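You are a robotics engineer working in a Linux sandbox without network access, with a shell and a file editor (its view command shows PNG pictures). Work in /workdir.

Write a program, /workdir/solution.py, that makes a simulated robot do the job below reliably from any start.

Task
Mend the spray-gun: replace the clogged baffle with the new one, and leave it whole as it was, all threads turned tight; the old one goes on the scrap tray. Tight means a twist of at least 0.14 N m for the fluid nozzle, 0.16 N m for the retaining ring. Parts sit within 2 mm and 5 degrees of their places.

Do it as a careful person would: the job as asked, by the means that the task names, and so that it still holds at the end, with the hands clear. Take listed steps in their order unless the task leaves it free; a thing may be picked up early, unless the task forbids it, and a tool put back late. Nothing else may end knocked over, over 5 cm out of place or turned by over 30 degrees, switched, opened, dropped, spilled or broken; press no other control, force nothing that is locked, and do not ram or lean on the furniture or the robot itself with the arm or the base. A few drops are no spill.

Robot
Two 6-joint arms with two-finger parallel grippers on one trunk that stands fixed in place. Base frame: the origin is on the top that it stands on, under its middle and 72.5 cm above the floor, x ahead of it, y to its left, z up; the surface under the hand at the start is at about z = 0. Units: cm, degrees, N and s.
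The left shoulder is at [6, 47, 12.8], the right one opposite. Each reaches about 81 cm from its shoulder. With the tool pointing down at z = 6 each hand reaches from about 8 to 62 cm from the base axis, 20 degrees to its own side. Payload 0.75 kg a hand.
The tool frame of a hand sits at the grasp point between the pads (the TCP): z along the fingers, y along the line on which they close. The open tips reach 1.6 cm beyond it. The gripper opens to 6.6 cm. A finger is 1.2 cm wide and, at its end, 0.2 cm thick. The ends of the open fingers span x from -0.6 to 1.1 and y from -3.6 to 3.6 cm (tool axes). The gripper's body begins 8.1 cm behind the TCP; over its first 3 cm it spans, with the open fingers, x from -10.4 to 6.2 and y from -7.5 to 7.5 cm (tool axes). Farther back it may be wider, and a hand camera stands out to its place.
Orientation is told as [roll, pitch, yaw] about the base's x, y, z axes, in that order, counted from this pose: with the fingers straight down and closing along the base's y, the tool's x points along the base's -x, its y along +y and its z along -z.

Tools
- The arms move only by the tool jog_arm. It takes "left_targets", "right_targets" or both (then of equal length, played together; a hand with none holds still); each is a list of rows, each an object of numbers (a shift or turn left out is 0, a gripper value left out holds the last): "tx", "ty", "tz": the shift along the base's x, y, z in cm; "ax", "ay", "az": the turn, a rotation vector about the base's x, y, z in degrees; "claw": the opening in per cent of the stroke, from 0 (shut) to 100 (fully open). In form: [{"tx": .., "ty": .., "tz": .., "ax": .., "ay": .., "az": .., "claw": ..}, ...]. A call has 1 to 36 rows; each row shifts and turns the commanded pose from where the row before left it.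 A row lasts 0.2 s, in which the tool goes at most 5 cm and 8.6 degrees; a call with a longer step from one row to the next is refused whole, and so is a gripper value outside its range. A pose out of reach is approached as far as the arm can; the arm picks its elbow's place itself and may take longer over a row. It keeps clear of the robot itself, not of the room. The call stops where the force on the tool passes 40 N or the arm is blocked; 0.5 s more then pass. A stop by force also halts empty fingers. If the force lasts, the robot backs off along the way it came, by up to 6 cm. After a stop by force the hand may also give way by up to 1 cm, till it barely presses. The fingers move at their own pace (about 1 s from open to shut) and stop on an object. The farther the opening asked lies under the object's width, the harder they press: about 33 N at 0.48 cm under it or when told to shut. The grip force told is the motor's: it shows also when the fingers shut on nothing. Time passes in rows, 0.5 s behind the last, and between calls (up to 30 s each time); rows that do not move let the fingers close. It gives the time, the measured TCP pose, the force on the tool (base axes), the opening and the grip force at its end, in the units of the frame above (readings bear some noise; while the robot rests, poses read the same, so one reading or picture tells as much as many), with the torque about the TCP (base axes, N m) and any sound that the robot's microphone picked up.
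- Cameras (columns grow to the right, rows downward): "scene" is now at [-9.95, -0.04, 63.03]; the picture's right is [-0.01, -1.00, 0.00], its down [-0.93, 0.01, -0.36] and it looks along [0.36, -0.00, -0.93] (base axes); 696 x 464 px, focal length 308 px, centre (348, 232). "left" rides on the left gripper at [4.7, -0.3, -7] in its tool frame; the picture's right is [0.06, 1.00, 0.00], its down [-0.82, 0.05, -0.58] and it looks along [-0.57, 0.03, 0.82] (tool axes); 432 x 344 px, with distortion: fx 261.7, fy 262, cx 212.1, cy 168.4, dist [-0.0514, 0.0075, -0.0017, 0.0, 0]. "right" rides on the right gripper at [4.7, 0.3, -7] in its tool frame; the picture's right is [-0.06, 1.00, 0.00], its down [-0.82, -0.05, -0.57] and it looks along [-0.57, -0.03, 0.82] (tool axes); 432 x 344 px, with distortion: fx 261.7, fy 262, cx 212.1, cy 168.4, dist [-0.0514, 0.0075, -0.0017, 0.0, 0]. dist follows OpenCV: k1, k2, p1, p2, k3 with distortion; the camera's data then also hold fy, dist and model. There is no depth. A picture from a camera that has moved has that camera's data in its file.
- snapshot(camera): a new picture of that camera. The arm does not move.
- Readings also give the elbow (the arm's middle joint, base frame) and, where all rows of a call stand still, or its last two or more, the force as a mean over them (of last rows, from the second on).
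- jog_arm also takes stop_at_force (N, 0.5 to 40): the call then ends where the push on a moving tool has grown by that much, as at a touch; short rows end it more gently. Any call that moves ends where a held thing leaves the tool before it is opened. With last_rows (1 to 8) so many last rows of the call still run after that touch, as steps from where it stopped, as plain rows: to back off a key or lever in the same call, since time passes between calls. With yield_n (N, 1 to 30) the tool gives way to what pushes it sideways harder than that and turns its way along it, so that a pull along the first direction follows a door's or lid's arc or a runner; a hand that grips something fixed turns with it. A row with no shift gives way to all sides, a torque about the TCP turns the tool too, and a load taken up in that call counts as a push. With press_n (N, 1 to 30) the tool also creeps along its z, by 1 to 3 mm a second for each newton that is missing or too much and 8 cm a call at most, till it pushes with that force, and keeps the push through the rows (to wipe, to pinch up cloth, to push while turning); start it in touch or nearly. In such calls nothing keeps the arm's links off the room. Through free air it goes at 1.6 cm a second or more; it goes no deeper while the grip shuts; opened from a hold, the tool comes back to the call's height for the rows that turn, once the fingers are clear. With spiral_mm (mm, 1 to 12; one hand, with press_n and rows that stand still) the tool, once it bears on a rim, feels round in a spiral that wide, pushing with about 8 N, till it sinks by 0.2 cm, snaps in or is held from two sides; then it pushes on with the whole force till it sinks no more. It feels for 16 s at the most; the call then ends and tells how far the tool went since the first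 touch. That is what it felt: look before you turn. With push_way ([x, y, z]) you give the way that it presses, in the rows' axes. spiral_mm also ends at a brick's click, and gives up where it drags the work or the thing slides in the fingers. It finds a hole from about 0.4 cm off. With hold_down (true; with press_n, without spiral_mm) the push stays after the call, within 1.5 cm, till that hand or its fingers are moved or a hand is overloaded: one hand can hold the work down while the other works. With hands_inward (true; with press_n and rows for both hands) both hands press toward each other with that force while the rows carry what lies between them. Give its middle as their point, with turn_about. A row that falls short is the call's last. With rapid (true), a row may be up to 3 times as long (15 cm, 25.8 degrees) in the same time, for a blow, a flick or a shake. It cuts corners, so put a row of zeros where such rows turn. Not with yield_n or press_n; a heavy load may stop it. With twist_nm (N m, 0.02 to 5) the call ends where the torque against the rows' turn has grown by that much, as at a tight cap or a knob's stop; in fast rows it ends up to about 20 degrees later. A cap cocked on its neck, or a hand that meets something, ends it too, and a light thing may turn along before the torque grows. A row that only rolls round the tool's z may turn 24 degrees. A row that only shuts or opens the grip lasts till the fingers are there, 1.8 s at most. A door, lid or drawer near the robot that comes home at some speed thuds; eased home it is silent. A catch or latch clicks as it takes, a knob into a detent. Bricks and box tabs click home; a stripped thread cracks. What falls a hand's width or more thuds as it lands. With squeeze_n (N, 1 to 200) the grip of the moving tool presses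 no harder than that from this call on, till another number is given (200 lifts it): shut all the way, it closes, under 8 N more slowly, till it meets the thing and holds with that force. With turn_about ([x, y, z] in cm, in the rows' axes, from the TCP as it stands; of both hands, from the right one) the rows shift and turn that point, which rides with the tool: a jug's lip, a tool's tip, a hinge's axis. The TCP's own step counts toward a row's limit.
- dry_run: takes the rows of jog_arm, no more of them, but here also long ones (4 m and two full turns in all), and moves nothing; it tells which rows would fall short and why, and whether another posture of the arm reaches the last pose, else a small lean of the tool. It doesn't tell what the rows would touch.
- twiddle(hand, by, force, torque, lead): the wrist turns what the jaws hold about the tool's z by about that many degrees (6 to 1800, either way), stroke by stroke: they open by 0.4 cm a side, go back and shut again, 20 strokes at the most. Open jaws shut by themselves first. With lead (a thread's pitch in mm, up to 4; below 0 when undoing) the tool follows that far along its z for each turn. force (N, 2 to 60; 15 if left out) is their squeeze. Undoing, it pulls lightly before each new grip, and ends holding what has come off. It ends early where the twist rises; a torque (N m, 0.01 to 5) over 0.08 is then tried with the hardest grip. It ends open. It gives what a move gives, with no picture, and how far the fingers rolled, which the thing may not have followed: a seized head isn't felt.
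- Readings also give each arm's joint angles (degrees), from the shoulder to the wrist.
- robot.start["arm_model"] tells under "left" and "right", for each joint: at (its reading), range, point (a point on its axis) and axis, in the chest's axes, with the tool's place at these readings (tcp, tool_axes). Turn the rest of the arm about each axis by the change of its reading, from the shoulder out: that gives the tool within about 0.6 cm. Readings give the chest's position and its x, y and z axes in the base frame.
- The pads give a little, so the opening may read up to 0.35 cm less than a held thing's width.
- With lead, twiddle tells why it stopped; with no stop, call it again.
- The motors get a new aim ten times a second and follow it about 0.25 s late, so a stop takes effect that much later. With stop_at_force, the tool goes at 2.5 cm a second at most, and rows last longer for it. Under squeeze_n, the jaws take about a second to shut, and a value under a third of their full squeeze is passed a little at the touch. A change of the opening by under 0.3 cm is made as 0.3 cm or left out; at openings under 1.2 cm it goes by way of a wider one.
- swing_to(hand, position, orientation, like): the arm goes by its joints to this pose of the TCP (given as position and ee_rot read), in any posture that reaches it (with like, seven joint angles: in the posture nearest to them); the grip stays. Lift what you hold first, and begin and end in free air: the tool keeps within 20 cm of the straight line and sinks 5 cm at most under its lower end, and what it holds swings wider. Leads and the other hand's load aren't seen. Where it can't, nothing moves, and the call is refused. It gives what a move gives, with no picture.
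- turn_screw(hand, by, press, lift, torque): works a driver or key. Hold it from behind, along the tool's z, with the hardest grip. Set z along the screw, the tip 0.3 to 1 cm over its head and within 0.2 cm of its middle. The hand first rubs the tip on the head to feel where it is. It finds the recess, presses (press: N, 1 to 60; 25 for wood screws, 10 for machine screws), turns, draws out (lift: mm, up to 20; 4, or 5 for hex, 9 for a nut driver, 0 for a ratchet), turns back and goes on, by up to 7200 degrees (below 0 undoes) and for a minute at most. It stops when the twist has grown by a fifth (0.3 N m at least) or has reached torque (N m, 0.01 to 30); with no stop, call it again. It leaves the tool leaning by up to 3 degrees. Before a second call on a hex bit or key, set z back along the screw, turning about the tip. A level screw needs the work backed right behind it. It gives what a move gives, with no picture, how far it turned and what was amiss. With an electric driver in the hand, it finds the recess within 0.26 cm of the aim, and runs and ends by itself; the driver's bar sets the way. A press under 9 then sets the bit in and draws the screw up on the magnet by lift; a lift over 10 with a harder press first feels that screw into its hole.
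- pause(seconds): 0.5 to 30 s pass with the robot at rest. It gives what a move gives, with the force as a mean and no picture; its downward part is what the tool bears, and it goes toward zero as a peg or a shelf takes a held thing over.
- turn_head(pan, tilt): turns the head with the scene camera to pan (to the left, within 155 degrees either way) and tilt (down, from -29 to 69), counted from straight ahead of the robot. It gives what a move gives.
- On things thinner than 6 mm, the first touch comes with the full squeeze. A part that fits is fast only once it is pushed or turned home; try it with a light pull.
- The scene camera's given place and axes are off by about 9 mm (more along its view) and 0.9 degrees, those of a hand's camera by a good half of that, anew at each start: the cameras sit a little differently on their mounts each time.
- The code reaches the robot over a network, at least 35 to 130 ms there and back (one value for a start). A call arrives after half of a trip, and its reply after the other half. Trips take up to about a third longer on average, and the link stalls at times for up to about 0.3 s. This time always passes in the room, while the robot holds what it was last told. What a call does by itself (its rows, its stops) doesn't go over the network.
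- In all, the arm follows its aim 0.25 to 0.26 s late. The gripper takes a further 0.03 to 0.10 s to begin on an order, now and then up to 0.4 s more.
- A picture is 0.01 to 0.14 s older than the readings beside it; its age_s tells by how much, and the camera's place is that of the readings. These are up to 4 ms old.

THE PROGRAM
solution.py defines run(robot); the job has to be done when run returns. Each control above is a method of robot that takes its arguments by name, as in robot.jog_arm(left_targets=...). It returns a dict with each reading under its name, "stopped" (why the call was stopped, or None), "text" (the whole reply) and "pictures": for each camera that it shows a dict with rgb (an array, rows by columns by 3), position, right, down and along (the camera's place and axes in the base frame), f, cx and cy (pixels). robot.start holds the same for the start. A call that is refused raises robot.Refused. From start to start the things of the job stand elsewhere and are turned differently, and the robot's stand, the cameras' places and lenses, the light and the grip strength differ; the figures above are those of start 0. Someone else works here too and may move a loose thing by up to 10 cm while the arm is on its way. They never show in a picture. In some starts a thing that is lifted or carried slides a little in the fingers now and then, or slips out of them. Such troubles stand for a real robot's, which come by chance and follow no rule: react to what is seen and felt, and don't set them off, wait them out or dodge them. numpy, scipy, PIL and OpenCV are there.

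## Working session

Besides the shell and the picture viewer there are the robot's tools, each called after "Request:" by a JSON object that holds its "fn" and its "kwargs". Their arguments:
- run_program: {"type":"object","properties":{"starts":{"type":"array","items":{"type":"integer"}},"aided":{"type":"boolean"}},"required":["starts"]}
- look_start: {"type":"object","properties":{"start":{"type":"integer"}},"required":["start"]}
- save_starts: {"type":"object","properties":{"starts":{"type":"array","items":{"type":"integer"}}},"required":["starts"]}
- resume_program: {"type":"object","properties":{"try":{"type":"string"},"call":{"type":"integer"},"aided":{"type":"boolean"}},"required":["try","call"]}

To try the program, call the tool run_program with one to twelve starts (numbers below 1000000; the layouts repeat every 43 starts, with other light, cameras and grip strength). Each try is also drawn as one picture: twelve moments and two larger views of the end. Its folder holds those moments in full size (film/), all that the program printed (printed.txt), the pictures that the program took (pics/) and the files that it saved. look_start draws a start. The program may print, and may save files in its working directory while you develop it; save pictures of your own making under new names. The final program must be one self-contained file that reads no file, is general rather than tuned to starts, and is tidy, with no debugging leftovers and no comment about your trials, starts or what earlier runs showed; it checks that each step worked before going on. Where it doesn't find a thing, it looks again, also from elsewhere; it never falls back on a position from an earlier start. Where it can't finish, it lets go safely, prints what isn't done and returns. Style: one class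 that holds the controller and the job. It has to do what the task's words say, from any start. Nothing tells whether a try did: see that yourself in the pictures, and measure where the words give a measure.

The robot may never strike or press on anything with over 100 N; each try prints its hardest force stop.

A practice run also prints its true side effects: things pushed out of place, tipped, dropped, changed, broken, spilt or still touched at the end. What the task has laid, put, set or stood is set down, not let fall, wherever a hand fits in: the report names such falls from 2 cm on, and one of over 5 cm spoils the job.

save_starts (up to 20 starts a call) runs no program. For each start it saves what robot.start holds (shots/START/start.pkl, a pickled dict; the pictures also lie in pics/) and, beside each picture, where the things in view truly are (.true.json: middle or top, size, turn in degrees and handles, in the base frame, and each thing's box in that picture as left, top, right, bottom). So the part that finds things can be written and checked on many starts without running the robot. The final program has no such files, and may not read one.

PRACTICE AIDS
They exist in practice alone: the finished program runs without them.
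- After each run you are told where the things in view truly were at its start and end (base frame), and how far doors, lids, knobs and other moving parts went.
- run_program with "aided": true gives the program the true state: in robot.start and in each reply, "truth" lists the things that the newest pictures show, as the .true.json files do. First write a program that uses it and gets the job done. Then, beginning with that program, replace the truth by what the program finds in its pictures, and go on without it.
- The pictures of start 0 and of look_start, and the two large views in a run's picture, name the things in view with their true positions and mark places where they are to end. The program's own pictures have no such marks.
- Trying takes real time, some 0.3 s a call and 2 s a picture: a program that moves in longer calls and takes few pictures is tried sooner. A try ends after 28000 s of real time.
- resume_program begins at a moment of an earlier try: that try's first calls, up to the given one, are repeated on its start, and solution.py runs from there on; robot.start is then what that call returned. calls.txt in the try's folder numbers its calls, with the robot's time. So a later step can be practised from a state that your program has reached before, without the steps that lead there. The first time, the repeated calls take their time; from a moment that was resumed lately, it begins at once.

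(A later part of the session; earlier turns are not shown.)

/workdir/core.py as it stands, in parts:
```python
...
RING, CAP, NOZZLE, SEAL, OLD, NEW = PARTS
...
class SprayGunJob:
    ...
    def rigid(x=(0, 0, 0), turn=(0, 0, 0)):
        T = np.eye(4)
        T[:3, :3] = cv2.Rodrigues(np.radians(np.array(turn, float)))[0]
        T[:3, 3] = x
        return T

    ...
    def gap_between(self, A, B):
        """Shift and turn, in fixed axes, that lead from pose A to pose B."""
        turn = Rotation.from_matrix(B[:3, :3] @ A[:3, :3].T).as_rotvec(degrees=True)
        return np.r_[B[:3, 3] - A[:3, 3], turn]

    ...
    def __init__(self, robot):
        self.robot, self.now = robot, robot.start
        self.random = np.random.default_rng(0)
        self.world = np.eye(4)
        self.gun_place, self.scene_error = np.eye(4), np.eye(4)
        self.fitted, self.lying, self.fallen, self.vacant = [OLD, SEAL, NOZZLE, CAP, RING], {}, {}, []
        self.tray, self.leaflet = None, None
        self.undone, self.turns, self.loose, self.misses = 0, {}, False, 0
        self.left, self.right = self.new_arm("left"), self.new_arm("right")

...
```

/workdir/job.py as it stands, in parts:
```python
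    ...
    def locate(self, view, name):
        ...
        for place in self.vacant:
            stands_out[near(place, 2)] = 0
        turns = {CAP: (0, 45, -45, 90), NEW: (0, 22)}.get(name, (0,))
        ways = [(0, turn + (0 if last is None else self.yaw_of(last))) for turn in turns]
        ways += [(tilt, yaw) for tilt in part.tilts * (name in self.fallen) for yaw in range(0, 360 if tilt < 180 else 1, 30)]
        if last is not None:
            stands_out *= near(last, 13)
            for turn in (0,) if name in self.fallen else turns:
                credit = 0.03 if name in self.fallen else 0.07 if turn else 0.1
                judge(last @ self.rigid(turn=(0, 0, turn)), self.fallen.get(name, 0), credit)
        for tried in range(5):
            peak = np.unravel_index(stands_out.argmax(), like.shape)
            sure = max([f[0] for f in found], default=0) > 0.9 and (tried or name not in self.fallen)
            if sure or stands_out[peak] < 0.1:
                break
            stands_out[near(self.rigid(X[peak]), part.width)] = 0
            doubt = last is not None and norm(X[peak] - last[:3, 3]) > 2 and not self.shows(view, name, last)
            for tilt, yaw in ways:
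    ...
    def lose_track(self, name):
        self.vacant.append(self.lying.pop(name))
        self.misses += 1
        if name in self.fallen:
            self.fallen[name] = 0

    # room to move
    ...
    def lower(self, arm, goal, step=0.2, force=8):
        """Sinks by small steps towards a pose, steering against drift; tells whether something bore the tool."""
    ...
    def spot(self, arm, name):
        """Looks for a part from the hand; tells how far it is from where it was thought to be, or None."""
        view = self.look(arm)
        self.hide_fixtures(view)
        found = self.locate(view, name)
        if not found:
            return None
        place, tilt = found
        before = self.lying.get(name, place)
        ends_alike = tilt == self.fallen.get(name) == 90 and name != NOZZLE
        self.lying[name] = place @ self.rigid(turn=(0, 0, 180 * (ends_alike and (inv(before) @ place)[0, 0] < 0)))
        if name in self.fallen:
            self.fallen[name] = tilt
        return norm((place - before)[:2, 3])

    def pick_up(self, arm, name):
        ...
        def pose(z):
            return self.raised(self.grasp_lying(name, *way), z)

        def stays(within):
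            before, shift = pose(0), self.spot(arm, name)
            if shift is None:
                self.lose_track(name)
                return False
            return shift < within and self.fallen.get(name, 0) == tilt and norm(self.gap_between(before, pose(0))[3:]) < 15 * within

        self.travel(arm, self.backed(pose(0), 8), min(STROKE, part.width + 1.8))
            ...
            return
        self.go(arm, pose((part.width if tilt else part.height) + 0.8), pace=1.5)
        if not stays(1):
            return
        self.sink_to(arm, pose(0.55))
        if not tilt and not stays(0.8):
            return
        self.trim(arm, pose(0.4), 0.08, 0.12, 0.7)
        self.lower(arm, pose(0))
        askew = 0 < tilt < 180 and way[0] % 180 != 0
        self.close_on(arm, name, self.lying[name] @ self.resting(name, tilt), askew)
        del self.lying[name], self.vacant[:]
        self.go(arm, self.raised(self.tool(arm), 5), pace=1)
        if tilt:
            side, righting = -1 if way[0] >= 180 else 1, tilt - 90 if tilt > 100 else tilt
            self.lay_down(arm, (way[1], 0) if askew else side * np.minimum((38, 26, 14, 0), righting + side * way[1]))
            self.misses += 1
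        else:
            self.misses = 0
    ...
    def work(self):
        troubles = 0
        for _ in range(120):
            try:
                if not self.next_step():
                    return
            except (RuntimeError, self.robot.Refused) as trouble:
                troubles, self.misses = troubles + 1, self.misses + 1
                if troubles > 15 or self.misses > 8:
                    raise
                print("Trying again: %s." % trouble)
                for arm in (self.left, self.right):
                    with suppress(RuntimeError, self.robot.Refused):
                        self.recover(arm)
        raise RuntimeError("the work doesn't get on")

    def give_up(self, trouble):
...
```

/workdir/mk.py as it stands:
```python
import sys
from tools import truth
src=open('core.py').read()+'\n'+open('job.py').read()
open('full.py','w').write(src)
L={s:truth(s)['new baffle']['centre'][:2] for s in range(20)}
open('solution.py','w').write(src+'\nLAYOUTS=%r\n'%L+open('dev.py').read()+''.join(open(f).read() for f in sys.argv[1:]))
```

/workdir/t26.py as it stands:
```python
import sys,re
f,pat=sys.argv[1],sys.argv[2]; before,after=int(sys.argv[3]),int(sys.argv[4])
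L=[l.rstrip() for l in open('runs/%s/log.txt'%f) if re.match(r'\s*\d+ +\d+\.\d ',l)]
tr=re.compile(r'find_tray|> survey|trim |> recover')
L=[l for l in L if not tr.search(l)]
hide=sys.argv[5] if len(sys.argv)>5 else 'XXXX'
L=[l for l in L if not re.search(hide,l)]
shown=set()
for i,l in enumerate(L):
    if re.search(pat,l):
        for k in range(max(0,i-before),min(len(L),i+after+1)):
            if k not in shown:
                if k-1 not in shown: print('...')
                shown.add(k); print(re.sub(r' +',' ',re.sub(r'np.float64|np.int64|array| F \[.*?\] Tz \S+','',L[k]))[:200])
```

```bash
cd /workdir; tail -40 runs/025_start181/log.txt | cut -c1-200
```

```text
    result = getattr(arr, method)(*args, **kwds)
numpy._core._exceptions._UFuncOutputCastingError: Cannot cast ufunc 'multiply' output from dtype('float64') to dtype('bool') with casting rule 'same_kind'

Traceback (most recent call last):
  File "solution.py", line 1477, in run
    J.run(); print('end', len(J.log), J.slips, J.fitted, J.loose, J.scrapped())
    ~~~~~^^
  File "solution.py", line 1355, in run
    self.work()
    ~~~~~~~~~^^
  File "solution.py", line 1326, in work
    if not self.next_step():
           ~~~~~~~~~~~~~~^^
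  File "solution.py", line 1415, in next_step
    try: r = super().next_step()
             ~~~~~~~~~~~~~~~~~^^
  File "solution.py", line 1311, in next_step
    self.pick_up(left, (NEW, SEAL, NOZZLE, CAP, RING)[len(self.fitted)])
    ~~~~~~~~~~~~^^^^^^^^^^^^^^^^^^^^^^^^^^^^^^^^^^^^^^^^^^^^^^^^^^^^^^^^
  File "solution.py", line 1437, in f
    try: r = getattr(SprayGunJob, name)(self, *a, **k)
             ~~~~~~~~~~~~~~~~~~~~~~~~~~^^^^^^^^^^^^^^^
  File "solution.py", line 968, in pick_up
    self.close_on(arm, name, self.lying[name] @ self.resting(name, tilt), askew)
    ~~~~~~~~~~~~~^^^^^^^^^^^^^^^^^^^^^^^^^^^^^^^^^^^^^^^^^^^^^^^^^^^^^^^^^^^^^^^
  File "solution.py", line 1439, in f
    if after and arm: self.show(arm, '%s %s -> %s' % (name, ' '.join(str(np.round(x, 2)) if not isinstance(x, str) else x for x in args), r))
                                                            ~~~~~~~~^^^^^^^^^^^^^^^^^^^^^^^^^^^^^^^^^^^^^^^^^^^^^^^^^^^^^^^^^^^^^^^^^^^^
  File "solution.py", line 1439, in <genexpr>
    if after and arm: self.show(arm, '%s %s -> %s' % (name, ' '.join(str(np.round(x, 2)) if not isinstance(x, str) else x for x in args), r))
                                                                         ~~~~~~~~^^^^^^
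numpy._core._exceptions._UFuncOutputCastingError: Cannot cast ufunc 'multiply' output from dtype('float64') to dtype('bool') with casting rule 'same_kind'
```

```bash
cd /workdir && sed -i 's/str(np.round(x, 2)) if not isinstance(x, str) else x for x in args/str(x) if isinstance(x, (str, bool, np.bool_)) else str(np.round(x, 2)) for x in args/' dev.py && grep -n "np.bool_" dev.py | cut -c1-200 && python3 mk.py x3.py && python3 -c "import ast;ast.parse(open('solution.py').read())"
```

```text
80:        if after and arm: self.show(arm, '%s %s -> %s' % (name, ' '.join(str(x) if isinstance(x, (str, bool, np.bool_)) else str(np.round(x, 2)) for x in args), r))
```

Request:
{"fn": "run_program", "kwargs": {"starts": [172,174,175,178,179,180,181,182,183,184,185,186], "aided": true}}

```text
start 172: the program ran to its end; ended at 1684 s after 858 calls; force stops 0; side effects: none; picture: runs/026_start172/film.png
truly, at the start (base frame, cm): new baffle middle [7.1, 25.7, 0.6], turned 157.0 degrees; air cap middle [12.0, 9.0, 15.3], turned -90.0 degrees; retaining ring middle [12.0, 9.0, 12.7], turned -90.0 degrees; scrap tray middle [20.8, -19.5, 1.4], turned -122.0 degrees; leaflet middle [38.8, 17.1, 13.3], turned -84.0 degrees
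truly, at the end (base frame, cm): new baffle middle [12.0, 9.0, 12.4], turned -180.0 degrees; seal ring middle [12.0, 8.9, 13.4], turned -25.0 degrees; air cap middle [20.0, 23.2, 1.5], turned -90.0 degrees; fluid nozzle middle [8.0, 11.5, 1.9], turned -121.0 degrees; retaining ring middle [16.2, 14.4, 2.4], turned 134.0 degrees; clogged baffle middle [20.5, -19.5, 1.0], turned -108.0 degrees; scrap tray middle [20.9, -19.4, 1.4], turned -122.0 degrees; leaflet middle [38.8, 17.1, 13.3], turned -84.0 degrees
Trying again: the arm was stopped: the held thing left the tool.
Trying again: the arm was stopped: the held thing left the tool.
Trying again: the fingers didn't get the fluid nozzle.
Trying again: the fluid nozzle wasn't found.
Trying again: the fluid nozzle wasn't found.
Trying again: the fluid nozzle wasn't found.
Trying again: the fingers didn't get the seal ring.
Trying again: the fluid nozzle wasn't found.
Trying again: the fluid nozzle wasn't found.
Trying again: the fluid nozzle wasn't found.
Trying again: the fluid nozzle wasn't found.
Trying again: the fluid nozzle wasn't found.
Trying again: the fluid nozzle wasn't found.
Trying again: the fluid nozzle wasn't found.
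Giving up: the fluid nozzle wasn't found.
Not done: the fluid nozzle isn't on the gun.
Not done: the air cap isn't on the gun.
Not done: the retaining ring isn't on the gun.
end 858 2 ['new baffle', 'seal ring'] False True

start 174: the program ran to its end; ended at 962 s after 510 calls; force stops 0; side effects: gun ring on the floor; picture: runs/026_start174/film.png
truly, at the start (base frame, cm): new baffle middle [3.4, 28.2, 0.6], turned -171.0 degrees; air cap middle [12.0, 9.0, 15.3], turned -90.0 degrees; retaining ring middle [12.0, 9.0, 12.7], turned -90.0 degrees; scrap tray middle [4.9, -14.2, 1.4], turned 151.0 degrees; leaflet middle [34.1, 2.0, 13.3], turned -103.0 degrees
truly, at the end (base frame, cm): new baffle middle [12.0, 8.9, 12.4], turned 180.0 degrees; seal ring middle [12.1, 9.0, 13.4], turned -112.0 degrees; fluid nozzle middle [12.0, 9.0, 14.9], turned 123.0 degrees; retaining ring middle [-39.1, 118.1, -70.1], turned 72.0 degrees; clogged baffle middle [4.7, -14.6, 1.0], turned -108.0 degrees; scrap tray middle [4.9, -14.1, 1.4], turned 151.0 degrees
Trying again: the arm was stopped: the held thing left the tool.
Trying again: the arm was stopped: the held thing left the tool.
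Trying again: the arm was stopped: stopped in row 1 (left hand): the held thing left the tool; the commanded pose is now the measured one.
Trying again: the fingers didn't get the air cap.
Trying again: the air cap can't be reached.
Giving up: the air cap can't be reached.
Not done: the air cap isn't on the gun.
Not done: the retaining ring isn't on the gun.
end 510 2 ['new baffle', 'seal ring', 'fluid nozzle'] False True

start 175: the program ran to its end; ended at 968 s after 553 calls; force stops 0; side effects: gun ring on the floor; picture: runs/026_start175/film.png
truly, at the start (base frame, cm): new baffle middle [18.0, 19.1, 0.6], turned -115.0 degrees; air cap middle [12.0, 9.0, 15.3], turned -90.0 degrees; retaining ring middle [12.0, 9.0, 12.7], turned -90.0 degrees; scrap tray middle [13.4, -15.5, 1.4], turned -32.0 degrees; leaflet middle [43.2, 5.2, 13.3], turned -83.0 degrees
truly, at the end (base frame, cm): new baffle middle [12.0, 9.0, 12.4], turned -135.0 degrees; seal ring middle [12.0, 9.0, 13.4], turned -46.0 degrees; air cap middle [11.9, 8.9, 15.3], turned -90.0 degrees; fluid nozzle middle [12.0, 9.0, 14.9], turned 109.0 degrees; clogged baffle middle [13.2, -15.8, 1.0], turned -109.0 degrees; scrap tray middle [13.4, -15.5, 1.4], turned -32.0 degrees
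Trying again: the arm was stopped: the held thing left the tool.
Trying again: the fingers didn't get the retaining ring.
Trying again: the arm was stopped: the held thing left the tool.
Trying again: the fingers didn't get the fluid nozzle.
Trying again: the retaining ring can't be reached.
Trying again: the retaining ring can't be reached.
Trying again: the retaining ring can't be reached.
Trying again: the retaining ring can't be reached.
Giving up: the retaining ring can't be reached.
Not done: the retaining ring isn't on the gun.
end 553 2 ['new baffle', 'seal ring', 'fluid nozzle', 'air cap'] False True

start 178: the program ran to its end; ended at 1276 s after 848 calls; force stops 0; side effects: none; picture: runs/026_start178/film.png
truly, at the start (base frame, cm): new baffle middle [26.8, 19.7, 0.6], turned 67.0 degrees; air cap middle [27.0, 4.0, 15.3], turned -90.0 degrees; fluid nozzle middle [27.0, 4.0, 14.8], turned -90.0 degrees; retaining ring middle [27.0, 4.0, 12.7], turned -90.0 degrees; scrap tray middle [14.2, -15.5, 1.4], turned 65.0 degrees; leaflet middle [48.7, -8.3, 13.3], turned -83.0 degrees
truly, at the end (base frame, cm): air cap middle [27.0, 4.0, 15.3], turned -90.0 degrees; fluid nozzle middle [27.0, 4.0, 14.9], turned 110.0 degrees; retaining ring middle [27.0, 4.0, 12.7], turned 89.0 degrees; clogged baffle middle [14.5, -14.8, 1.0], turned -108.0 degrees; scrap tray middle [14.2, -15.5, 1.4], turned 65.0 degrees
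Trying again: the arm was stopped: the held thing left the tool.
Trying again: the arm was stopped: the held thing left the tool.
end 848 2 ['new baffle', 'seal ring', 'fluid nozzle', 'air cap', 'retaining ring'] False True

start 179: the program ran to its end; ended at 943 s after 647 calls; force stops 0; side effects: none; picture: runs/026_start179/film.png
truly, at the start (base frame, cm): new baffle middle [15.5, 31.8, 0.6], turned 57.0 degrees; air cap middle [12.0, 9.0, 15.3], turned -90.0 degrees; retaining ring middle [12.0, 9.0, 12.7], turned -90.0 degrees; scrap tray middle [7.0, -25.6, 1.4], turned 58.0 degrees; leaflet middle [35.6, 8.9, 13.3], turned -91.0 degrees
truly, at the end (base frame, cm): air cap middle [12.0, 9.0, 15.3], turned -89.0 degrees; fluid nozzle middle [12.0, 9.0, 14.9], turned 108.0 degrees; retaining ring middle [12.0, 9.0, 12.7], turned 105.0 degrees; clogged baffle middle [7.0, -25.7, 1.0], turned -107.0 degrees; scrap tray middle [7.0, -25.6, 1.4], turned 58.0 degrees; leaflet middle [35.6, 8.9, 13.3], turned -91.0 degrees
Trying again: the arm was stopped: the held thing left the tool.
end 647 1 ['new baffle', 'seal ring', 'fluid nozzle', 'air cap', 'retaining ring'] False True

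start 180: the program ran to its end; ended at 1124 s after 758 calls; force stops 0; side effects: none; picture: runs/026_start180/film.png
truly, at the start (base frame, cm): new baffle middle [3.1, 12.7, 0.6], turned 98.0 degrees; air cap middle [12.0, 9.0, 15.3], turned -90.0 degrees; retaining ring middle [12.0, 9.0, 12.7], turned -90.0 degrees; scrap tray middle [15.3, -22.5, 1.4], turned 34.0 degrees; leaflet middle [33.9, 17.1, 13.3], turned -69.0 degrees
truly, at the end (base frame, cm): air cap middle [12.0, 9.0, 15.3], turned -89.0 degrees; fluid nozzle middle [12.0, 9.0, 14.9], turned 123.0 degrees; retaining ring middle [12.0, 9.0, 12.7], turned 104.0 degrees; clogged baffle middle [13.8, -21.5, 1.0], turned 88.0 degrees; scrap tray middle [14.0, -21.2, 1.4], turned 33.0 degrees; leaflet middle [33.9, 17.1, 13.3], turned -69.0 degrees
Trying again: the clogged baffle isn't between the fingers.
end 758 1 ['new baffle', 'seal ring', 'fluid nozzle', 'air cap', 'retaining ring'] False True

start 181: the program ran to its end; ended at 1086 s after 742 calls; force stops 0; side effects: none; picture: runs/026_start181/film.png
truly, at the start (base frame, cm): new baffle middle [28.3, 25.6, 0.6], turned 179.0 degrees; air cap middle [12.0, 9.0, 15.3], turned -90.0 degrees; retaining ring middle [12.0, 9.0, 12.7], turned -90.0 degrees; scrap tray middle [23.2, -20.0, 1.4], turned 1.0 degrees; leaflet middle [45.8, 3.6, 13.3], turned -94.0 degrees
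truly, at the end (base frame, cm): air cap middle [12.0, 8.9, 15.3], turned -88.0 degrees; fluid nozzle middle [12.0, 9.0, 14.8], turned 107.0 degrees; retaining ring middle [12.0, 9.0, 12.7], turned 88.0 degrees; clogged baffle middle [23.0, -19.9, 1.0], turned -107.0 degrees; scrap tray middle [23.2, -20.0, 1.4], turned 1.0 degrees
Trying again: the arm was stopped: stopped in row 1 (right hand): the held thing left the tool; the commanded pose is now the measured one.
Trying again: the fingers met something.
Trying again: the fingers didn't get the new baffle.
end 742 1 ['new baffle', 'seal ring', 'fluid nozzle', 'air cap', 'retaining ring'] False True

start 182: the program ran to its end; ended at 1616 s after 779 calls; force stops 0; side effects: none; picture: runs/026_start182/film.png
truly, at the start (base frame, cm): new baffle middle [10.1, 14.1, 0.6], turned 98.0 degrees; air cap middle [22.0, 9.0, 15.3], turned -90.0 degrees; fluid nozzle middle [22.0, 9.0, 14.8], turned -90.0 degrees; retaining ring middle [22.0, 9.0, 12.7], turned -90.0 degrees; scrap tray middle [20.6, -18.1, 1.4], turned 61.0 degrees; leaflet middle [53.3, 11.1, 13.3], turned -83.0 degrees
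truly, at the end (base frame, cm): new baffle middle [22.0, 8.9, 12.4], turned -180.0 degrees; seal ring middle [22.0, 9.0, 13.4], turned -89.0 degrees; air cap middle [29.8, 24.3, 1.5], turned -90.0 degrees; fluid nozzle middle [8.0, 19.5, 1.0], turned -179.0 degrees; retaining ring middle [34.1, 16.1, 1.9], turned 105.0 degrees; clogged baffle middle [19.6, -19.4, 1.0], turned -108.0 degrees; scrap tray middle [20.6, -17.9, 1.4], turned 61.0 degrees
Trying again: the arm was stopped: the held thing left the tool.
Trying again: the arm was stopped: the held thing left the tool.
Giving up: the work doesn't get on.
Not done: the fluid nozzle isn't on the gun.
Not done: the air cap isn't on the gun.
Not done: the retaining ring isn't on the gun.
end 779 2 ['new baffle', 'seal ring'] False True

start 183: the program ran to its end; ended at 1060 s after 697 calls; force stops 0; side effects: none; picture: runs/026_start183/film.png
truly, at the start (base frame, cm): new baffle middle [11.5, 12.3, 0.6], turned 74.0 degrees; air cap middle [22.0, 9.0, 15.3], turned -90.0 degrees; retaining ring middle [22.0, 9.0, 12.7], turned -90.0 degrees; scrap tray middle [8.8, -14.1, 1.4], turned 9.0 degrees; leaflet middle [55.2, 11.7, 13.3], turned -89.0 degrees
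truly, at the end (base frame, cm): air cap middle [22.1, 9.0, 15.3], turned 89.0 degrees; fluid nozzle middle [22.0, 9.0, 14.9], turned 123.0 degrees; retaining ring middle [22.0, 9.0, 12.7], turned 105.0 degrees; clogged baffle middle [8.5, -14.5, 1.0], turned -108.0 degrees; scrap tray middle [8.8, -14.0, 1.4], turned 9.0 degrees
Trying again: the arm was stopped: the held thing left the tool.
Trying again: the arm was stopped: the held thing left the tool.
end 697 2 ['new baffle', 'seal ring', 'fluid nozzle', 'air cap', 'retaining ring'] False True

start 184: the program ran to its end; ended at 1642 s after 973 calls; force stops 0; side effects: gun worn on the floor; gun worn was dropped, not set down; picture: runs/026_start184/film.png
truly, at the start (base frame, cm): new baffle middle [30.0, 23.5, 0.6], turned 52.0 degrees; air cap middle [27.0, 9.0, 15.3], turned -90.0 degrees; fluid nozzle middle [27.0, 9.0, 14.8], turned -90.0 degrees; retaining ring middle [27.0, 9.0, 12.7], turned -90.0 degrees; scrap tray middle [32.1, -15.6, 1.4], turned -40.0 degrees; leaflet middle [62.0, 15.2, 13.3], turned -93.0 degrees
truly, at the end (base frame, cm): air cap middle [27.0, 9.0, 15.3], turned -90.0 degrees; fluid nozzle middle [27.0, 9.0, 14.8], turned 122.0 degrees; retaining ring middle [27.0, 9.0, 12.7], turned 85.0 degrees; scrap tray middle [32.1, -15.6, 1.4], turned -40.0 degrees
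Trying again: the arm was stopped: the held thing left the tool.
Trying again: the arm was stopped: the held thing left the tool.
Trying again: the fingers didn't get the clogged baffle.
Trying again: the clogged baffle wasn't found.
Trying again: the clogged baffle wasn't found.
Trying again: the clogged baffle wasn't found.
Trying again: the clogged baffle wasn't found.
Trying again: the clogged baffle wasn't found.
Trying again: the clogged baffle wasn't found.
Trying again: the clogged baffle wasn't found.
Trying again: the clogged baffle wasn't found.
Giving up: the clogged baffle wasn't found.
Not done: the clogged baffle isn't on the scrap tray.
end 973 2 ['new baffle', 'seal ring', 'fluid nozzle', 'air cap', 'retaining ring'] False False

start 185: the program ran to its end; ended at 1047 s after 710 calls; force stops 0; side effects: none; picture: runs/026_start185/film.png
truly, at the start (base frame, cm): new baffle middle [23.1, 16.9, 0.6], turned 180.0 degrees; air cap middle [22.0, 4.0, 15.3], turned -90.0 degrees; retaining ring middle [22.0, 4.0, 12.7], turned -90.0 degrees; scrap tray middle [10.9, -20.6, 1.4], turned 144.0 degrees; leaflet middle [45.2, -3.0, 13.3], turned -95.0 degrees
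truly, at the end (base frame, cm): air cap middle [22.0, 4.0, 15.3], turned -90.0 degrees; fluid nozzle middle [22.0, 4.0, 14.8], turned 107.0 degrees; retaining ring middle [22.0, 4.0, 12.7], turned 89.0 degrees; clogged baffle middle [11.0, -20.4, 1.0], turned -107.0 degrees; scrap tray middle [10.9, -20.6, 1.4], turned 144.0 degrees
Trying again: the arm was stopped: the held thing left the tool.
Trying again: the arm was stopped: the held thing left the tool.
end 710 2 ['new baffle', 'seal ring', 'fluid nozzle', 'air cap', 'retaining ring'] False True

start 186: the program ran to its end; ended at 1017 s after 700 calls; force stops 0; side effects: none; picture: runs/026_start186/film.png
truly, at the start (base frame, cm): new baffle middle [11.6, 26.6, 0.6], turned 162.0 degrees; air cap middle [22.0, 4.0, 15.3], turned -90.0 degrees; fluid nozzle middle [22.0, 4.0, 14.8], turned -90.0 degrees; retaining ring middle [22.0, 4.0, 12.7], turned -90.0 degrees; scrap tray middle [19.9, -20.9, 1.4], turned 139.0 degrees; leaflet middle [55.8, 16.2, 13.3], turned -86.0 degrees
truly, at the end (base frame, cm): air cap middle [22.0, 4.0, 15.3], turned 91.0 degrees; fluid nozzle middle [22.0, 4.0, 14.8], turned 122.0 degrees; retaining ring middle [22.0, 4.0, 12.7], turned -84.0 degrees; clogged baffle middle [19.9, -20.8, 1.0], turned -109.0 degrees; scrap tray middle [19.8, -20.8, 1.4], turned 139.0 degrees
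Trying again: the arm was stopped: the held thing left the tool.
Trying again: the arm was stopped: the held thing left the tool.
Trying again: the retaining ring doesn't stand where it should.
end 700 2 ['new baffle', 'seal ring', 'fluid nozzle', 'air cap', 'retaining ring'] False True
```

```bash
cd /workdir && python3 t26.py 026_start182 "DROP fluid" 3 110 "scene (retain|air|seal|clog|new)|travel|sink_to" | cut -c1-200 | grep -n -i "nozzle\|free_spot\|lay_down\|let_go" | tail -42;  python3 t26.py 026_start182 "give_up" 40 2 "scene (retain|air|seal|clog|new)" | cut -c1-200
```

```text
24: 225 366.8 locate 31 scene fluid nozzle [0.0] None true [17. 20.6] -1.00 yaw -127.0 tilt 130
25: 225 366.8 free_spot -> (([ 0., 17., 0.]), -45, 0) p [ 0.15 -0.19 21.12] zax [-0.21 -0.03] yaw -90.1 gap 2.98 33.0
30: 240 386.7 let_go -> None p [ 0.32 16.71 1.98] zax [-0.17 -0.38] yaw -45.3 gap 4.49 0.0
47: 273 423.1 locate 41 scene fluid nozzle [0.35, 0.32, 0.28] None true [17. 20.6] -1.00 yaw -127.0 tilt 130
50: 276 431.0 locate 43 scene fluid nozzle [0.49, 0.45, 0.42] (([18.02, 21.05, 0.09]), -152, 130) true [17. 20.6] -1.00 yaw -127.0 tilt 130
56: 292 452.5 let_go -> None p [ -2.85 -28.61 2.47] zax [ 8.73 15.71] yaw 60.0 gap 4.8 0.0
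58: 296 458.0 locate 48 scene fluid nozzle [0.45, 0.44, 0.41] (([18.04, 20.91, 0.08]), -149, 130) true [17. 20.6] -1.00 yaw -127.0 tilt 130
74: 346 517.1 let_go -> None p [-0.1 -0.23 13.6 ] zax [ 0.49 -0.03] yaw -82.6 gap 4.75 0.0
75: 348 519.5 locate 56 scene fluid nozzle [0.0] None true [17. 20.6] -1.00 yaw -127.0 tilt 130
91: 385 556.5 let_go -> None p [-0.05 -0.24 14.82] zax [ 0.06 -0.07] yaw -89.9 gap 4.49 0.0
92: 387 558.7 locate 64 scene fluid nozzle [0.0] None true [17. 20.6] -1.00 yaw -127.0 tilt 130
93: 387 558.7 > pick_up fluid nozzle
94: 387 558.7 best_grasp fluid nozzle -> ((-165.0), -15) p [-0.09 -0.21 21.69] zax [ 0.13 -0.35] yaw -89.7 gap 4.49 0.1
95: 389 564.9 locate 65 left fluid nozzle [0.72, 0.7, 0.56] (([17.54, 20.69, -0.09]), -158, 130) true [17. 20.6] -1.00 yaw -127.0 tilt 130
96: 390 564.9 > pick_up fluid nozzle
97: 390 564.9 best_grasp fluid nozzle -> (180, 24) p [15.26 19.92 9.96] zax [14.6 3.58] yaw -165.4 gap 3.98 0.0
98: 392 577.0 locate 67 left fluid nozzle [0.5, 0.46, 0.41] (([17.3 , 20.7 , 0.05]), -155, 130) true [17. 20.6] -1.00 yaw -127.0 tilt 130
99: 394 582.1 locate 68 left fluid nozzle [0.51, 0.5, 0.5] (([17.29, 20.69, 0. ]), -157, 130) true [17. 20.6] -1.00 yaw -127.0 tilt 130
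101: 401 594.1 close_on fluid nozzle [17.68 20.85 1.52] False -> None p [17.15 20.78 2.24] zax [21.34 9.23] yaw 23.0 gap 1.94 33.0
102: 402 595.9 > lay_down [-16 -16 -14 0]
103: 402 595.9 free_spot [-16 -16 -14 0] -> (([-14., 10., 0.]), -90, (-16)) p [17.03 20.95 7.37] zax [21.44 9.34] yaw 23.3 gap 1.94 33.1
105: 419 617.9 let_go -> None p [-14.04 9.5 2.07] zax [-0.06 15.57] yaw -90.0 gap 3.55 0.1
106: 421 619.9 locate 69 left fluid nozzle [0.67, 0.65, 0.61] (([-13.99, 10.2 , 0. ]), 93, 90) true [-14. 10.5] -0.40 yaw -179.0 tilt 90
107: 422 619.9 > pick_up fluid nozzle
108: 422 619.9 best_grasp fluid nozzle -> (180, 36) p [-14.03 9.63 10. ] zax [ 0.03 15.58] yaw -89.9 gap 3.55 0.0
109: 424 627.3 locate 71 left fluid nozzle [0.47, 0.46, 0.45] (([-13.9 , 9.78, -0.3 ]), 94, 90) true [-14. 10.5] -0.40 yaw -179.0 tilt 90
110: 426 636.3 locate 72 left fluid nozzle [0.47, 0.42, 0.4] (([-13.97, 9.88, -0.19]), -85, 90) true [-14. 10.5] -0.40 yaw -179.0 tilt 90
111: 428 643.4 > pick_up fluid nozzle
112: 428 643.4 best_grasp fluid nozzle -> (0, -36) p [-14.04 10.22 10.13] zax [ 2.13 -33.31] yaw -86.2 gap 3.96 0.0
113: 430 648.5 locate 74 left fluid nozzle [0.67, 0.66, 0.64] (([-14. , 10.27, -0.13]), 91, 90) true [-14. 10.5] -0.40 yaw -179.0 tilt 90
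114: 432 653.1 > pick_up fluid nozzle
115: 432 653.1 best_grasp fluid nozzle -> (180, 36) p [-13.29 4.39 9.8 ] zax [-3.53 34.49] yaw -84.6 gap 3.96 0.1
116: 434 657.9 locate 76 left fluid nozzle [0.48, 0.45, 0.45] (([-13.98, 9.74, -0.31]), -92, 90) true [-14. 10.5] -0.40 yaw -179.0 tilt 90
117: 435 657.9 > pick_up fluid nozzle
118: 435 657.9 best_grasp fluid nozzle -> (0, -36) p [-14.03 15.25 8.94] zax [ 0.93 -34.58] yaw -88.7 gap 3.96 0.1
119: 437 670.4 locate 78 left fluid nozzle [0.65, 0.64, 0.63] (([-13.96, 10.25, -0.14]), 91, 90) true [-14. 10.5] -0.40 yaw -179.0 tilt 90
120: 439 675.5 > pick_up fluid nozzle
121: 439 675.5 best_grasp fluid nozzle -> (180, 36) p [-14.19 4.2 9.72] zax [ 1.22 34.57] yaw -91.9 gap 3.96 0.1
122: 441 680.4 locate 80 left fluid nozzle [0.52, 0.45, 0.44] (([-14.01, 9.73, -0.29]), -86, 90) true [-14. 10.5] -0.40 yaw -179.0 tilt 90
123: 442 680.4 > pick_up fluid nozzle
124: 442 680.4 best_grasp fluid nozzle -> (0, -36) p [-14.06 15.3 8.95] zax [ 0.86 -34.67] yaw -88.7 gap 3.96 0.1
125: 444 689.0 locate 82 left fluid nozzle [0.64, 0.63, 0.63] (([-13.99, 10.3 , -0.14]), 91, 90) true [-14. 10.5] -0.40 yaw -179.0 tilt 90
...
 740 1502.2 travel [-13.5 5.94 9.01] 3.96 -> None p [-13.56 5.97 8.98] zax [-2.86 23.64] yaw -83.3 gap 3.96 0.0
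 741 1502.2 locate 259 left fluid nozzle [0.62, 0.6, 0.58] (([-14.01, 10.27, -0.17]), 92, 90) true [-14. 10.5] -0.40 yaw -179.0 tilt 90
 742 1502.2 > pick_up fluid nozzle
 742 1502.2 best_grasp fluid nozzle -> (180, 36) p [-13.56 5.97 8.98] zax [-2.86 23.64] yaw -83.3 gap 3.96 0.0
 743 1509.5 travel [-14.15 15.31 8.4 ] 3.96 -> None p [-14.07 15.37 8.54] zax [ 0.93 -33.88] yaw -88.5 gap 3.96 0.1
 744 1509.5 locate 261 left fluid nozzle [0.48, 0.46, 0.46] (([-13.98, 9.62, -0.41]), 93, 90) true [-14. 10.5] -0.40 yaw -179.0 tilt 90
 746 1514.4 locate 262 left fluid nozzle [0.46, 0.45, 0.4] (([-13.96, 9.9 , -0.2 ]), -84, 90) true [-14. 10.5] -0.40 yaw -179.0 tilt 90
 748 1521.0 > pick_up fluid nozzle
 748 1521.0 best_grasp fluid nozzle -> (0, -36) p [-14.06 9.97 10.12] zax [ 2.03 -33.71] yaw -86.4 gap 3.96 0.1
 749 1526.0 travel [-13.35 4.41 8.02] 3.96 -> None p [-13.23 4.28 8.03] zax [-3.79 33.86] yaw -83.5 gap 3.96 0.0
 750 1526.0 locate 264 left fluid nozzle [0.62, 0.62, 0.6] (([-14.01, 10.31, -0.16]), 91, 90) true [-14. 10.5] -0.40 yaw -179.0 tilt 90
 752 1530.2 > pick_up fluid nozzle
 752 1530.2 best_grasp fluid nozzle -> (180, 36) p [-13.25 4.33 9.64] zax [-3.92 34.25] yaw -83.4 gap 3.96 0.1
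 753 1534.8 travel [-14.07 15.35 8.42] 3.96 -> None p [-14.05 15.49 8.83] zax [ 0.43 -34.3 ] yaw -89.5 gap 3.96 0.0
 754 1534.8 locate 266 left fluid nozzle [0.48, 0.47, 0.46] (([-13.97, 9.69, -0.36]), 93, 90) true [-14. 10.5] -0.40 yaw -179.0 tilt 90
 756 1543.3 locate 267 left fluid nozzle [0.48, 0.47, 0.42] (([-13.99, 9.9 , -0.2 ]), -85, 90) true [-14. 10.5] -0.40 yaw -179.0 tilt 90
 758 1550.2 > pick_up fluid nozzle
 758 1550.2 best_grasp fluid nozzle -> (0, -36) p [-14.08 10.12 10. ] zax [ 1.54 -33.66] yaw -87.5 gap 3.96 0.1
 759 1555.2 travel [-13.54 4.38 8.02] 3.96 -> None p [-13.46 4.11 7.99] zax [-2.83 33.75] yaw -85.1 gap 3.96 0.1
 760 1555.2 locate 269 left fluid nozzle [0.67, 0.66, 0.63] (([-13.99, 10.32, -0.22]), 91, 90) true [-14. 10.5] -0.40 yaw -179.0 tilt 90
 762 1560.0 > pick_up fluid nozzle
 762 1560.0 best_grasp fluid nozzle -> (180, 36) p [-13.42 4.16 9.63] zax [-2.97 34.22] yaw -85.0 gap 3.96 0.1
 763 1564.7 travel [-14.05 15.37 8.36] 3.96 -> None p [-14.04 15.54 8.85] zax [ 0.64 -34.16] yaw -89.1 gap 3.96 0.1
 764 1564.7 locate 271 left fluid nozzle [0.47, 0.45, 0.43] (([-13.99, 9.79, -0.24]), -83, 90) true [-14. 10.5] -0.40 yaw -179.0 tilt 90
 765 1564.7 > pick_up fluid nozzle
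 765 1564.7 best_grasp fluid nozzle -> (0, -24) p [-14.04 15.54 8.85] zax [ 0.64 -34.16] yaw -89.1 gap 3.96 0.1
 766 1576.1 travel [-13.5 5.89 8.98] 3.96 -> None p [-13.48 5.64 8.82] zax [-2.95 23.33] yaw -82.8 gap 3.96 0.2
 767 1576.1 locate 273 left fluid nozzle [0.59, 0.58, 0.58] (([-14.05, 10.3 , -0.16]), 89, 90) true [-14. 10.5] -0.40 yaw -179.0 tilt 90
 768 1576.1 > pick_up fluid nozzle
 768 1576.1 best_grasp fluid nozzle -> (180, 36) p [-13.48 5.64 8.82] zax [-2.95 23.33] yaw -82.8 gap 3.96 0.2
 769 1583.8 travel [-13.99 15.35 8.41] 3.96 -> None p [-14.06 15.51 8.49] zax [ -0.46 -34.14] yaw -91.0 gap 3.96 0.0
 770 1583.8 locate 275 left fluid nozzle [0.47, 0.45, 0.43] (([-14.04, 9.78, -0.25]), -93, 90) true [-14. 10.5] -0.40 yaw -179.0 tilt 90
 772 1591.3 > pick_up fluid nozzle
 772 1591.3 best_grasp fluid nozzle -> (0, -24) p [-13.97 15.44 10. ] zax [ -0.35 -34.28] yaw -90.8 gap 3.96 0.1
 773 1595.8 travel [-14.27 5.85 8.97] 3.96 -> None p [-13.99 5.81 8.9 ] zax [ 1.16 23.62] yaw -92.9 gap 3.96 0.0
 774 1595.8 locate 277 left fluid nozzle [0.65, 0.64, 0.63] (([-13.98, 10.3 , -0.19]), 91, 90) true [-14. 10.5] -0.40 yaw -179.0 tilt 90
 775 1595.8 > pick_up fluid nozzle
 775 1595.8 best_grasp fluid nozzle -> (180, 36) p [-13.99 5.81 8.9 ] zax [ 1.16 23.62] yaw -92.9 gap 3.96 0.0
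 776 1603.4 travel [-14.09 15.34 8.38] 3.96 -> None p [-14.25 15.35 8.47] zax [ 0.95 -33.64] yaw -88.8 gap 3.96 0.0
 777 1603.4 locate 279 left fluid nozzle [0.51, 0.44, 0.43] (([-14.01, 9.78, -0.24]), -83, 90) true [-14. 10.5] -0.40 yaw -179.0 tilt 90
 777 1603.4 > give_up the work doesn't get on
 779 1615.7 travel [ 1.32 35.13 30. ] -> None p [ 1.01 34.85 29.96] zax [-0.37 0.27] yaw -0.3 gap 3.96 0.1
```

```bash
cd /workdir && python3 t26.py 026_start181 "ERROR|DROP" 9 5 "scene (retain|air|seal|fluid)" | cut -c1-200;  python3 t26.py 026_start186 "stand where" 12 12 "scene (air|seal|clog|new|fluid)" | cut -c1-200
```

```text
...
 219 378.9 > take_off clogged baffle 80 18
 220 380.9 travel [-0. -0.01 20. ] 4.9 -> None p [-0.15 0.04 19.89] zax [ 3.04 16.86] yaw 80.1 gap 4.9 0.0
 221 380.9 sight 39 True [0.69] change [ 0. 0.02 -0.04 0.01 0.06 -0.03] at [-0.15 0.06 19.85]
 223 382.7 sight 40 True [0.6] change [-0.02 0.05 -0.13 -0.11 0.13 0.12] at [-0.06 0.14 15.25]
 224 384.5 sink_to [-0. -0.01 14.21] -> None p [-0.02 0.03 14.14] zax [ 3.27 17.2 ] yaw 79.9 gap 4.9 0.1
 226 386.6 close_on clogged baffle [ 0. 0. 11.8] -> None p [-0.01 -0.19 13.59] zax [ 3.2 16.82] yaw 79.9 gap 3.19 32.7
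 226 386.6 > take_deeper
 231 391.7 lower [ 0.03 -0.19 13.02] 0.15 -> False p [ 0.02 -0.22 13.43] zax [ 3.34 17.38] yaw 80.0 gap 3.57 31.5
 232 393.2 ! jog_arm {'stopped': 'stopped in row 1 (right hand): the held thing left the tool; the commanded pose is now the measured one'}
 232 393.2 !! ERROR the arm was stopped: stopped in row 1 (right hand): the held thing left the tool; the commanded pose is now the measured one
 234 395.0 let_go -> None p [ 0.2 -0.07 14.09] zax [ 3.32 18.24] yaw 80.2 gap 4.98 0.1
 235 397.4 > take_off_baffle
 235 397.4 > calibrate [((0, -15, 26), 80, 5), ((0, -10, 22), 80, 15)]
 236 399.9 travel [ 0. -15. 26.] -> None p [ 0.17 -14.95 26.9 ] zax [1.25 5.95] yaw 79.8 gap 4.98 0.0
 237 399.9 sight 41 True [0.73] change [ 0.06 -0.16 0.21 0.03 -0.22 -0.03] at [ 0.23 -15.1 27.12]
...
 282 461.6 sink_to [15.93 16.68 2.49] -> None p [15.95 16.65 2.54] zax [ 0.1 -0.07] yaw -89.8 gap 5.17 0.0
 283 461.6 locate 55 left new baffle [0.65, 0.64] (([15.92, 16.9 , -0.04]), 0, 0) true [16.3 16.6] 0.00 yaw 179.0 tilt 0
 287 466.3 lower [15.92 16.68 1.96] -> False p [15.87 16.67 1.94] zax [-0.09 0.13] yaw -90.2 gap 5.17 0.0
 289 468.4 close_on new baffle [15.92 16.9 -0.04] False -> None p [15.9 16.56 1.93] zax [-0.01 -0.31] yaw -90.8 gap 3.27 32.8
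 291 470.2 hold 56 new baffle [0.53, 0.56] in hand [ 0.29 -0.01 2. ] ax [1.28 0.12] gap 3.27 est [15.77 16.9 5.02] yaw -1.5 true [16.2 16.6] 5.10 yaw 178.0 tilt 0
 292 472.9 > put_on
 293 476.6 travel [ 0.01 -0.33 21.5 ] -> None p [ 0.07 -0.28 21.18] zax [0.29 1.59] yaw -88.7 gap 3.27 33.0
 294 476.6 hold 57 new baffle [0.53, 0.53] in hand [ 0.3 -0.01 1.97] ax [1.56 0.25] gap 3.27 est [ 0.07 0.08 19.22] yaw 0.5 true [0.1 0. ] 19.20 yaw 180.0 tilt 2
 296 479.4 hold 58 new baffle [0.59, 0.59] in hand [ 0.3 -0.01 1.98] ax [1.62 0.39] gap 3.27 est [-0.15 -0.14 16.38] yaw 0.8 true [-0.2 -0.2] 16.30 yaw -180.0 tilt 1
 301 487.8 !! DROP new baffle [ 0.04 -0.41 16.89] [] 0.0 true [11.5 -6. ] 0.00 yaw 45.0 tilt 180
 301 487.8 !! ERROR the fingers met something
 303 490.1 let_go -> None p [ 0.06 -0.39 16.95] zax [0.53 1.84] yaw -87.6 gap 4.83 0.1
 304 491.9 > take_off new baffle
 305 493.2 travel [ 0. -0.22 20. ] 4.9 -> None p [ 0.12 -0.25 20.08] zax [-0.03 -0.05] yaw -89.4 gap 4.83 0.1
 308 496.3 sink_to [ 0. -0.22 13.95] -> None p [ 0.01 -0.18 13.99] zax [-0.1 -0.26] yaw -89.8 gap 4.83 0.0
 313 501.4 let_go -> None p [ 0.04 -0.19 13.85] zax [-0.41 -0.16] yaw -89.9 gap 4.75 0.1
 313 501.4 !! ERROR the fingers didn't get the new baffle
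 314 503.8 > search new baffle
 315 507.7 travel [14.09 35.06 30. ] -> None p [14.14 35.01 30.27] zax [0.03 0.22] yaw -0.0 gap 4.75 0.2
 317 508.8 locate 60 scene clogged baffle [0.76] (([ 11.43, -28.91, 0.6 ]), -18, 0) true [ 11. -28.9] 0.40 yaw -107.0 tilt 0
 317 508.8 locate 60 scene new baffle [0.93, 0.93, 0.63] (([11.51, -5.89, -0.02]), 0, 0) true [11.5 -6. ] 0.00 yaw 45.0 tilt 180
 319 513.1 locate 61 scene clogged baffle [0.77] (([ 11.44, -28.92, 0.6 ]), -18, 0) true [ 11. -28.9] 0.40 yaw -107.0 tilt 0
...
 103 182.6 sink_to [-0.04 -0.22 14.05] -> None p [-0.03 -0.31 14.29] zax [ 0.09 -0.57] yaw -100.1 gap 6.1 0.1
 107 186.4 close_on retaining ring [ 0. 0. 11.4] -> None p [-0.03 -0.26 13.9 ] zax [ 0.29 -0.61] yaw -100.1 gap 4.51 33.4
 111 189.7 comes_free -> True p [-0.11 -0.24 14.55] zax [ 0.15 -0.28] yaw -100.2 gap 4.51 33.1
 114 193.9 hold 17 retaining ring [0.12, 0.42] in hand [0.27 0. 2.51] ax [-0.55 0.29] gap 4.51 est [ 0.16 0. 18.73] yaw 0.4 true [ 0.2 -0.4] 19.70 yaw -84.0 tilt 16
 114 193.9 > park
 115 193.9 free_spot -> (([12., 7., 0.]), -90, 0) p [ 0.11 -0.28 21.24] zax [0.05 0.34] yaw -100.3 gap 4.51 32.8
 116 200.3 travel [11.99 6.75 8.51] -> None p [11.86 7.02 8.72] zax [-0.01 -0.76] yaw -89.7 gap 4.51 33.5
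 116 200.3 > set_down [12. 7. 0.] -90
 117 200.3 hold 19 retaining ring [0.23, 0.52] in hand [ 0.39 -0.05 1.33] ax [-22.08 3.87] gap 4.51 est [11.82 7.4 7.39] yaw 27.8 true [12. 6.9] 7.20 yaw -73.0 tilt 14
 119 203.7 hold 20 retaining ring [0.57, 0.89] in hand [ 0.39 -0.02 0.74] ax [-14.48 3.72] gap 4.51 est [11.77 7.42 2.99] yaw 25.1 true [11.8 7.7] 2.50 yaw -74.0 tilt 8
 120 207.0 sink_to [11.97 6.81 1.71] -> None p [11.75 7.06 2.09] zax [ 3.63 -14.86] yaw -90.1 gap 4.51 33.0
 121 207.7 lower [11.97 6.81 -0.69] -> True p [11.92 6.81 2.07] zax [ 3.42 -14.48] yaw -90.3 gap 4.51 32.9
 121 207.7 !! ERROR the retaining ring doesn't stand where it should
 122 210.1 > lay_down
 122 210.1 free_spot [0] -> (([12., 7., 0.]), -90, 0) p [12.05 6.44 9.65] zax [ 2.95 -14.12] yaw -90.7 gap 4.51 32.7
 123 213.3 travel [12. 6.78 8.5 ] -> None p [11.82 6.91 8.33] zax [0.31 0.24] yaw -90.1 gap 4.51 32.2
 124 215.3 sink_to [12. 6.78 5.5 ] -> None p [12.12 6.7 5.73] zax [ 0.22 -0.25] yaw -90.0 gap 4.51 33.2
 141 228.6 lower [12. 6.78 1. ] 0.25 -> True p [12. 6.75 1.74] zax [ 0.06 -0.32] yaw -90.1 gap 4.51 33.2
 143 230.3 let_go -> None p [12.01 6.74 1.77] zax [ 0.16 -0.32] yaw -90.2 gap 6.12 0.1
 145 232.5 locate 21 left retaining ring [0.73, 0.72, 0.34] (([12.21, 7.54, -0.17]), 3, 0) true [12.3 7.5] 0.00 yaw -84.0 tilt 0
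 145 232.5 > take_off air cap
 146 239.3 travel [ 0. -0.22 20. ] 4.56 -> None p [ 0.17 -0.29 19.92] zax [0.53 0.2 ] yaw -89.8 gap 4.51 0.2
 147 239.3 sight 22 True [0.76] change [ 0. -0.1 0.11 0.27 0.02 -0.05] at [ 0.17 -0.39 20.03]
 149 240.8 sight 23 True [0.78] change [ 0.01 0.01 -0.01 0.01 0.02 0.05] at [-0.02 -0.32 18.91]
 150 243.8 sink_to [ 0. -0.22 16.65] -> None p [ 0.04 -0.17 16.72] zax [ 0.09 -0.43] yaw -89.8 gap 4.51 0.0
```

```bash
cd /workdir && python3 - <<'E'
s=open('job.py').read()
def rep(old,new):
    global s
    assert s.count(old)==1,(s.count(old),old)
    s=s.replace(old,new)
rep("""        place, tilt = found
        before = self.lying.get(name, place)
        ends_alike = tilt == self.fallen.get(name) == 90 and name != NOZZLE
        self.lying[name] = place @ self.rigid(turn=(0, 0, 180 * (ends_alike and (inv(before) @ place)[0, 0] < 0)))
        if name in self.fallen:
""","""        place, tilt = found
        before, self.lying[name] = self.lying.get(name, place), place
        if name in self.fallen:
""")
rep("""                credit = 0.03 if name in self.fallen else 0.07 if turn else 0.1
""","""                credit = 0.03 + 0.04 * self.false_starts if name in self.fallen else 0.07 if turn else 0.1
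""")
rep("""            return shift < within and self.fallen.get(name, 0) == tilt and norm(self.gap_between(before, pose(0))[3:]) < 15 * within
""","""            turned = norm(self.gap_between(before, pose(0))[3:])
            same = shift < within and turned < 15 * within and self.fallen.get(name, 0) == tilt
            self.false_starts += not same and tilt > 0
            return same
""")
rep("""        self.lower(arm, pose(0))
        askew =""","""        self.lower(arm, pose(0))
        self.false_starts = 0
        askew =""")
rep("""        self.misses += 1
        if name in self.fallen:
            self.fallen[name] = 0
""","""        self.misses, self.false_starts = self.misses + 1, 0
        if name in self.fallen:
            self.fallen[name] = 0
""")
rep("""        except (RuntimeError, self.robot.Refused) as trouble:
            self.give_up(trouble)""","""        except Exception as trouble:
            self.give_up(trouble)""")
open('job.py','w').write(s)
s=open('core.py').read()
rep("""        self.undone, self.turns, self.loose, self.misses = 0, {}, False, 0
""","""        self.undone, self.turns, self.loose = 0, {}, False
        self.misses, self.false_starts = 0, 0
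""")
open('core.py','w').write(s)
E
awk 'length>120{print FILENAME":"FNR": "length}' core.py job.py | wc -l; awk 'length>120{print FILENAME":"FNR": "$0}' core.py job.py
```

```text
20
core.py:162:             solids += [(lathe((1.53, 14.6), (1.53, 15.9)), None), (lathe((1.534, 15.9)), LIGHT), (lathe((0.48, 15.97)), DARK)]
core.py:196:                      lag_cov=np.diag(np.r_[0.5, 0.5, 0.5, 0.1, 0.1, 0.1, 0.1, 0.5, 0.3, 0.1, 0.2, 0.1, 0.15 * PLAY] ** 2),
core.py:246:             path.append(self.inverse(arm, inv(self.step(arm.cal[6:12]) @ self.world) @ self.moved(T, -arm.cal[12:]), path[-1]))
job.py:134:         solids += [self.apply(self.world, self.lathe((10, 0), (10, 3), (7, 12), at=arm.points[0], n=12)) for arm in (self.left, self.right)]
job.py:165:         like = np.exp(-0.5 * np.square((top - part.colour) / (0.25 if name in self.fallen else 0.16, 0.1, 0.13)).sum(axis=2))
job.py:176:         ways += [(tilt, yaw) for tilt in part.tilts * (name in self.fallen) for yaw in range(0, 360 if tilt < 180 else 1, 30)]
job.py:198:         """Looks from the head where the loose things are now. How they are turned or tilted is left to a closer look."""
job.py:205:                 self.lying[name] = self.rigid((*found[0][:2, 3], 0), (0, 0, self.yaw_of(self.lying.get(name, found[0]))))
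job.py:224:                 poses = None if name in self.lying else self.way_to(arm, self.world @ self.upright((x, y * arm.hand, 27), yaw * arm.hand), 20)
job.py:244:         cameras = self.box((-10.4, -8, -5.5), (-3.2, 0, 3.2), (-8.1, -13)), self.box((3.5, 6.5), (-2.2, 0, 2.2), (-6.2, -10))
job.py:259:                 block(self.gun_place, (-3.1, 0, 5), (1.2, 5.1, 9)), block(self.gun_place, (-3.8, -15.5, 0), (3.8, 0, 8.8)),
job.py:326:         """The yaw and lean with room round them that are nearest to the usual ones, or that help to right a toppled part."""
job.py:329:             ways = [(lean / (10 if yaw < 180 else -10) if tilt == 180 or yaw % 180 == 0 else 20 + abs(lean) / 8, yaw, lean)
job.py:368:                 options += [(cost[i] + 8 * max(0, 3 - room[i]) + abs(turn) / 10, i, yaw) for i in np.flatnonzero(room > 1)]
job.py:519:         place, score = self.measure(view, self.shape(NOZZLE), self.rigid((0, 0, part.seat)), (0.15, 0.15, 0.1, 0.3, 0.3, 3))
job.py:559:         self.follow(arm, [self.grasp(name, (0, 0, z), y) for y in np.linspace(start, yaw, int(abs(yaw - start) / 8) + 2)[1:]])
job.py:608:         leans = [a for a in (10, 18, 26, 34) if self.joints_for(arm, self.route(arm, [self.upright((0, 1, 23), 80, a)])) is not None]
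job.py:708:         found = [self.measure(view, top, seat @ self.rigid(turn=(0, 0, yaw)), (0.1, 0.1, 0.1, 0.3, 0.3, 10), 3) for yaw in range(-75, 90, 25)]
job.py:740:         self.calibrate(self.left, [((0, 9, 27), -90, 0), ((0, 4, 22.5), -90, 0), ((-4, 0, 23), 0, 0), ((0, -3, 21.5), 80, 0),
job.py:753:         """After a trouble the hand ends empty and clear. A part lost over the gun counts as on it till it isn't felt there."""
```

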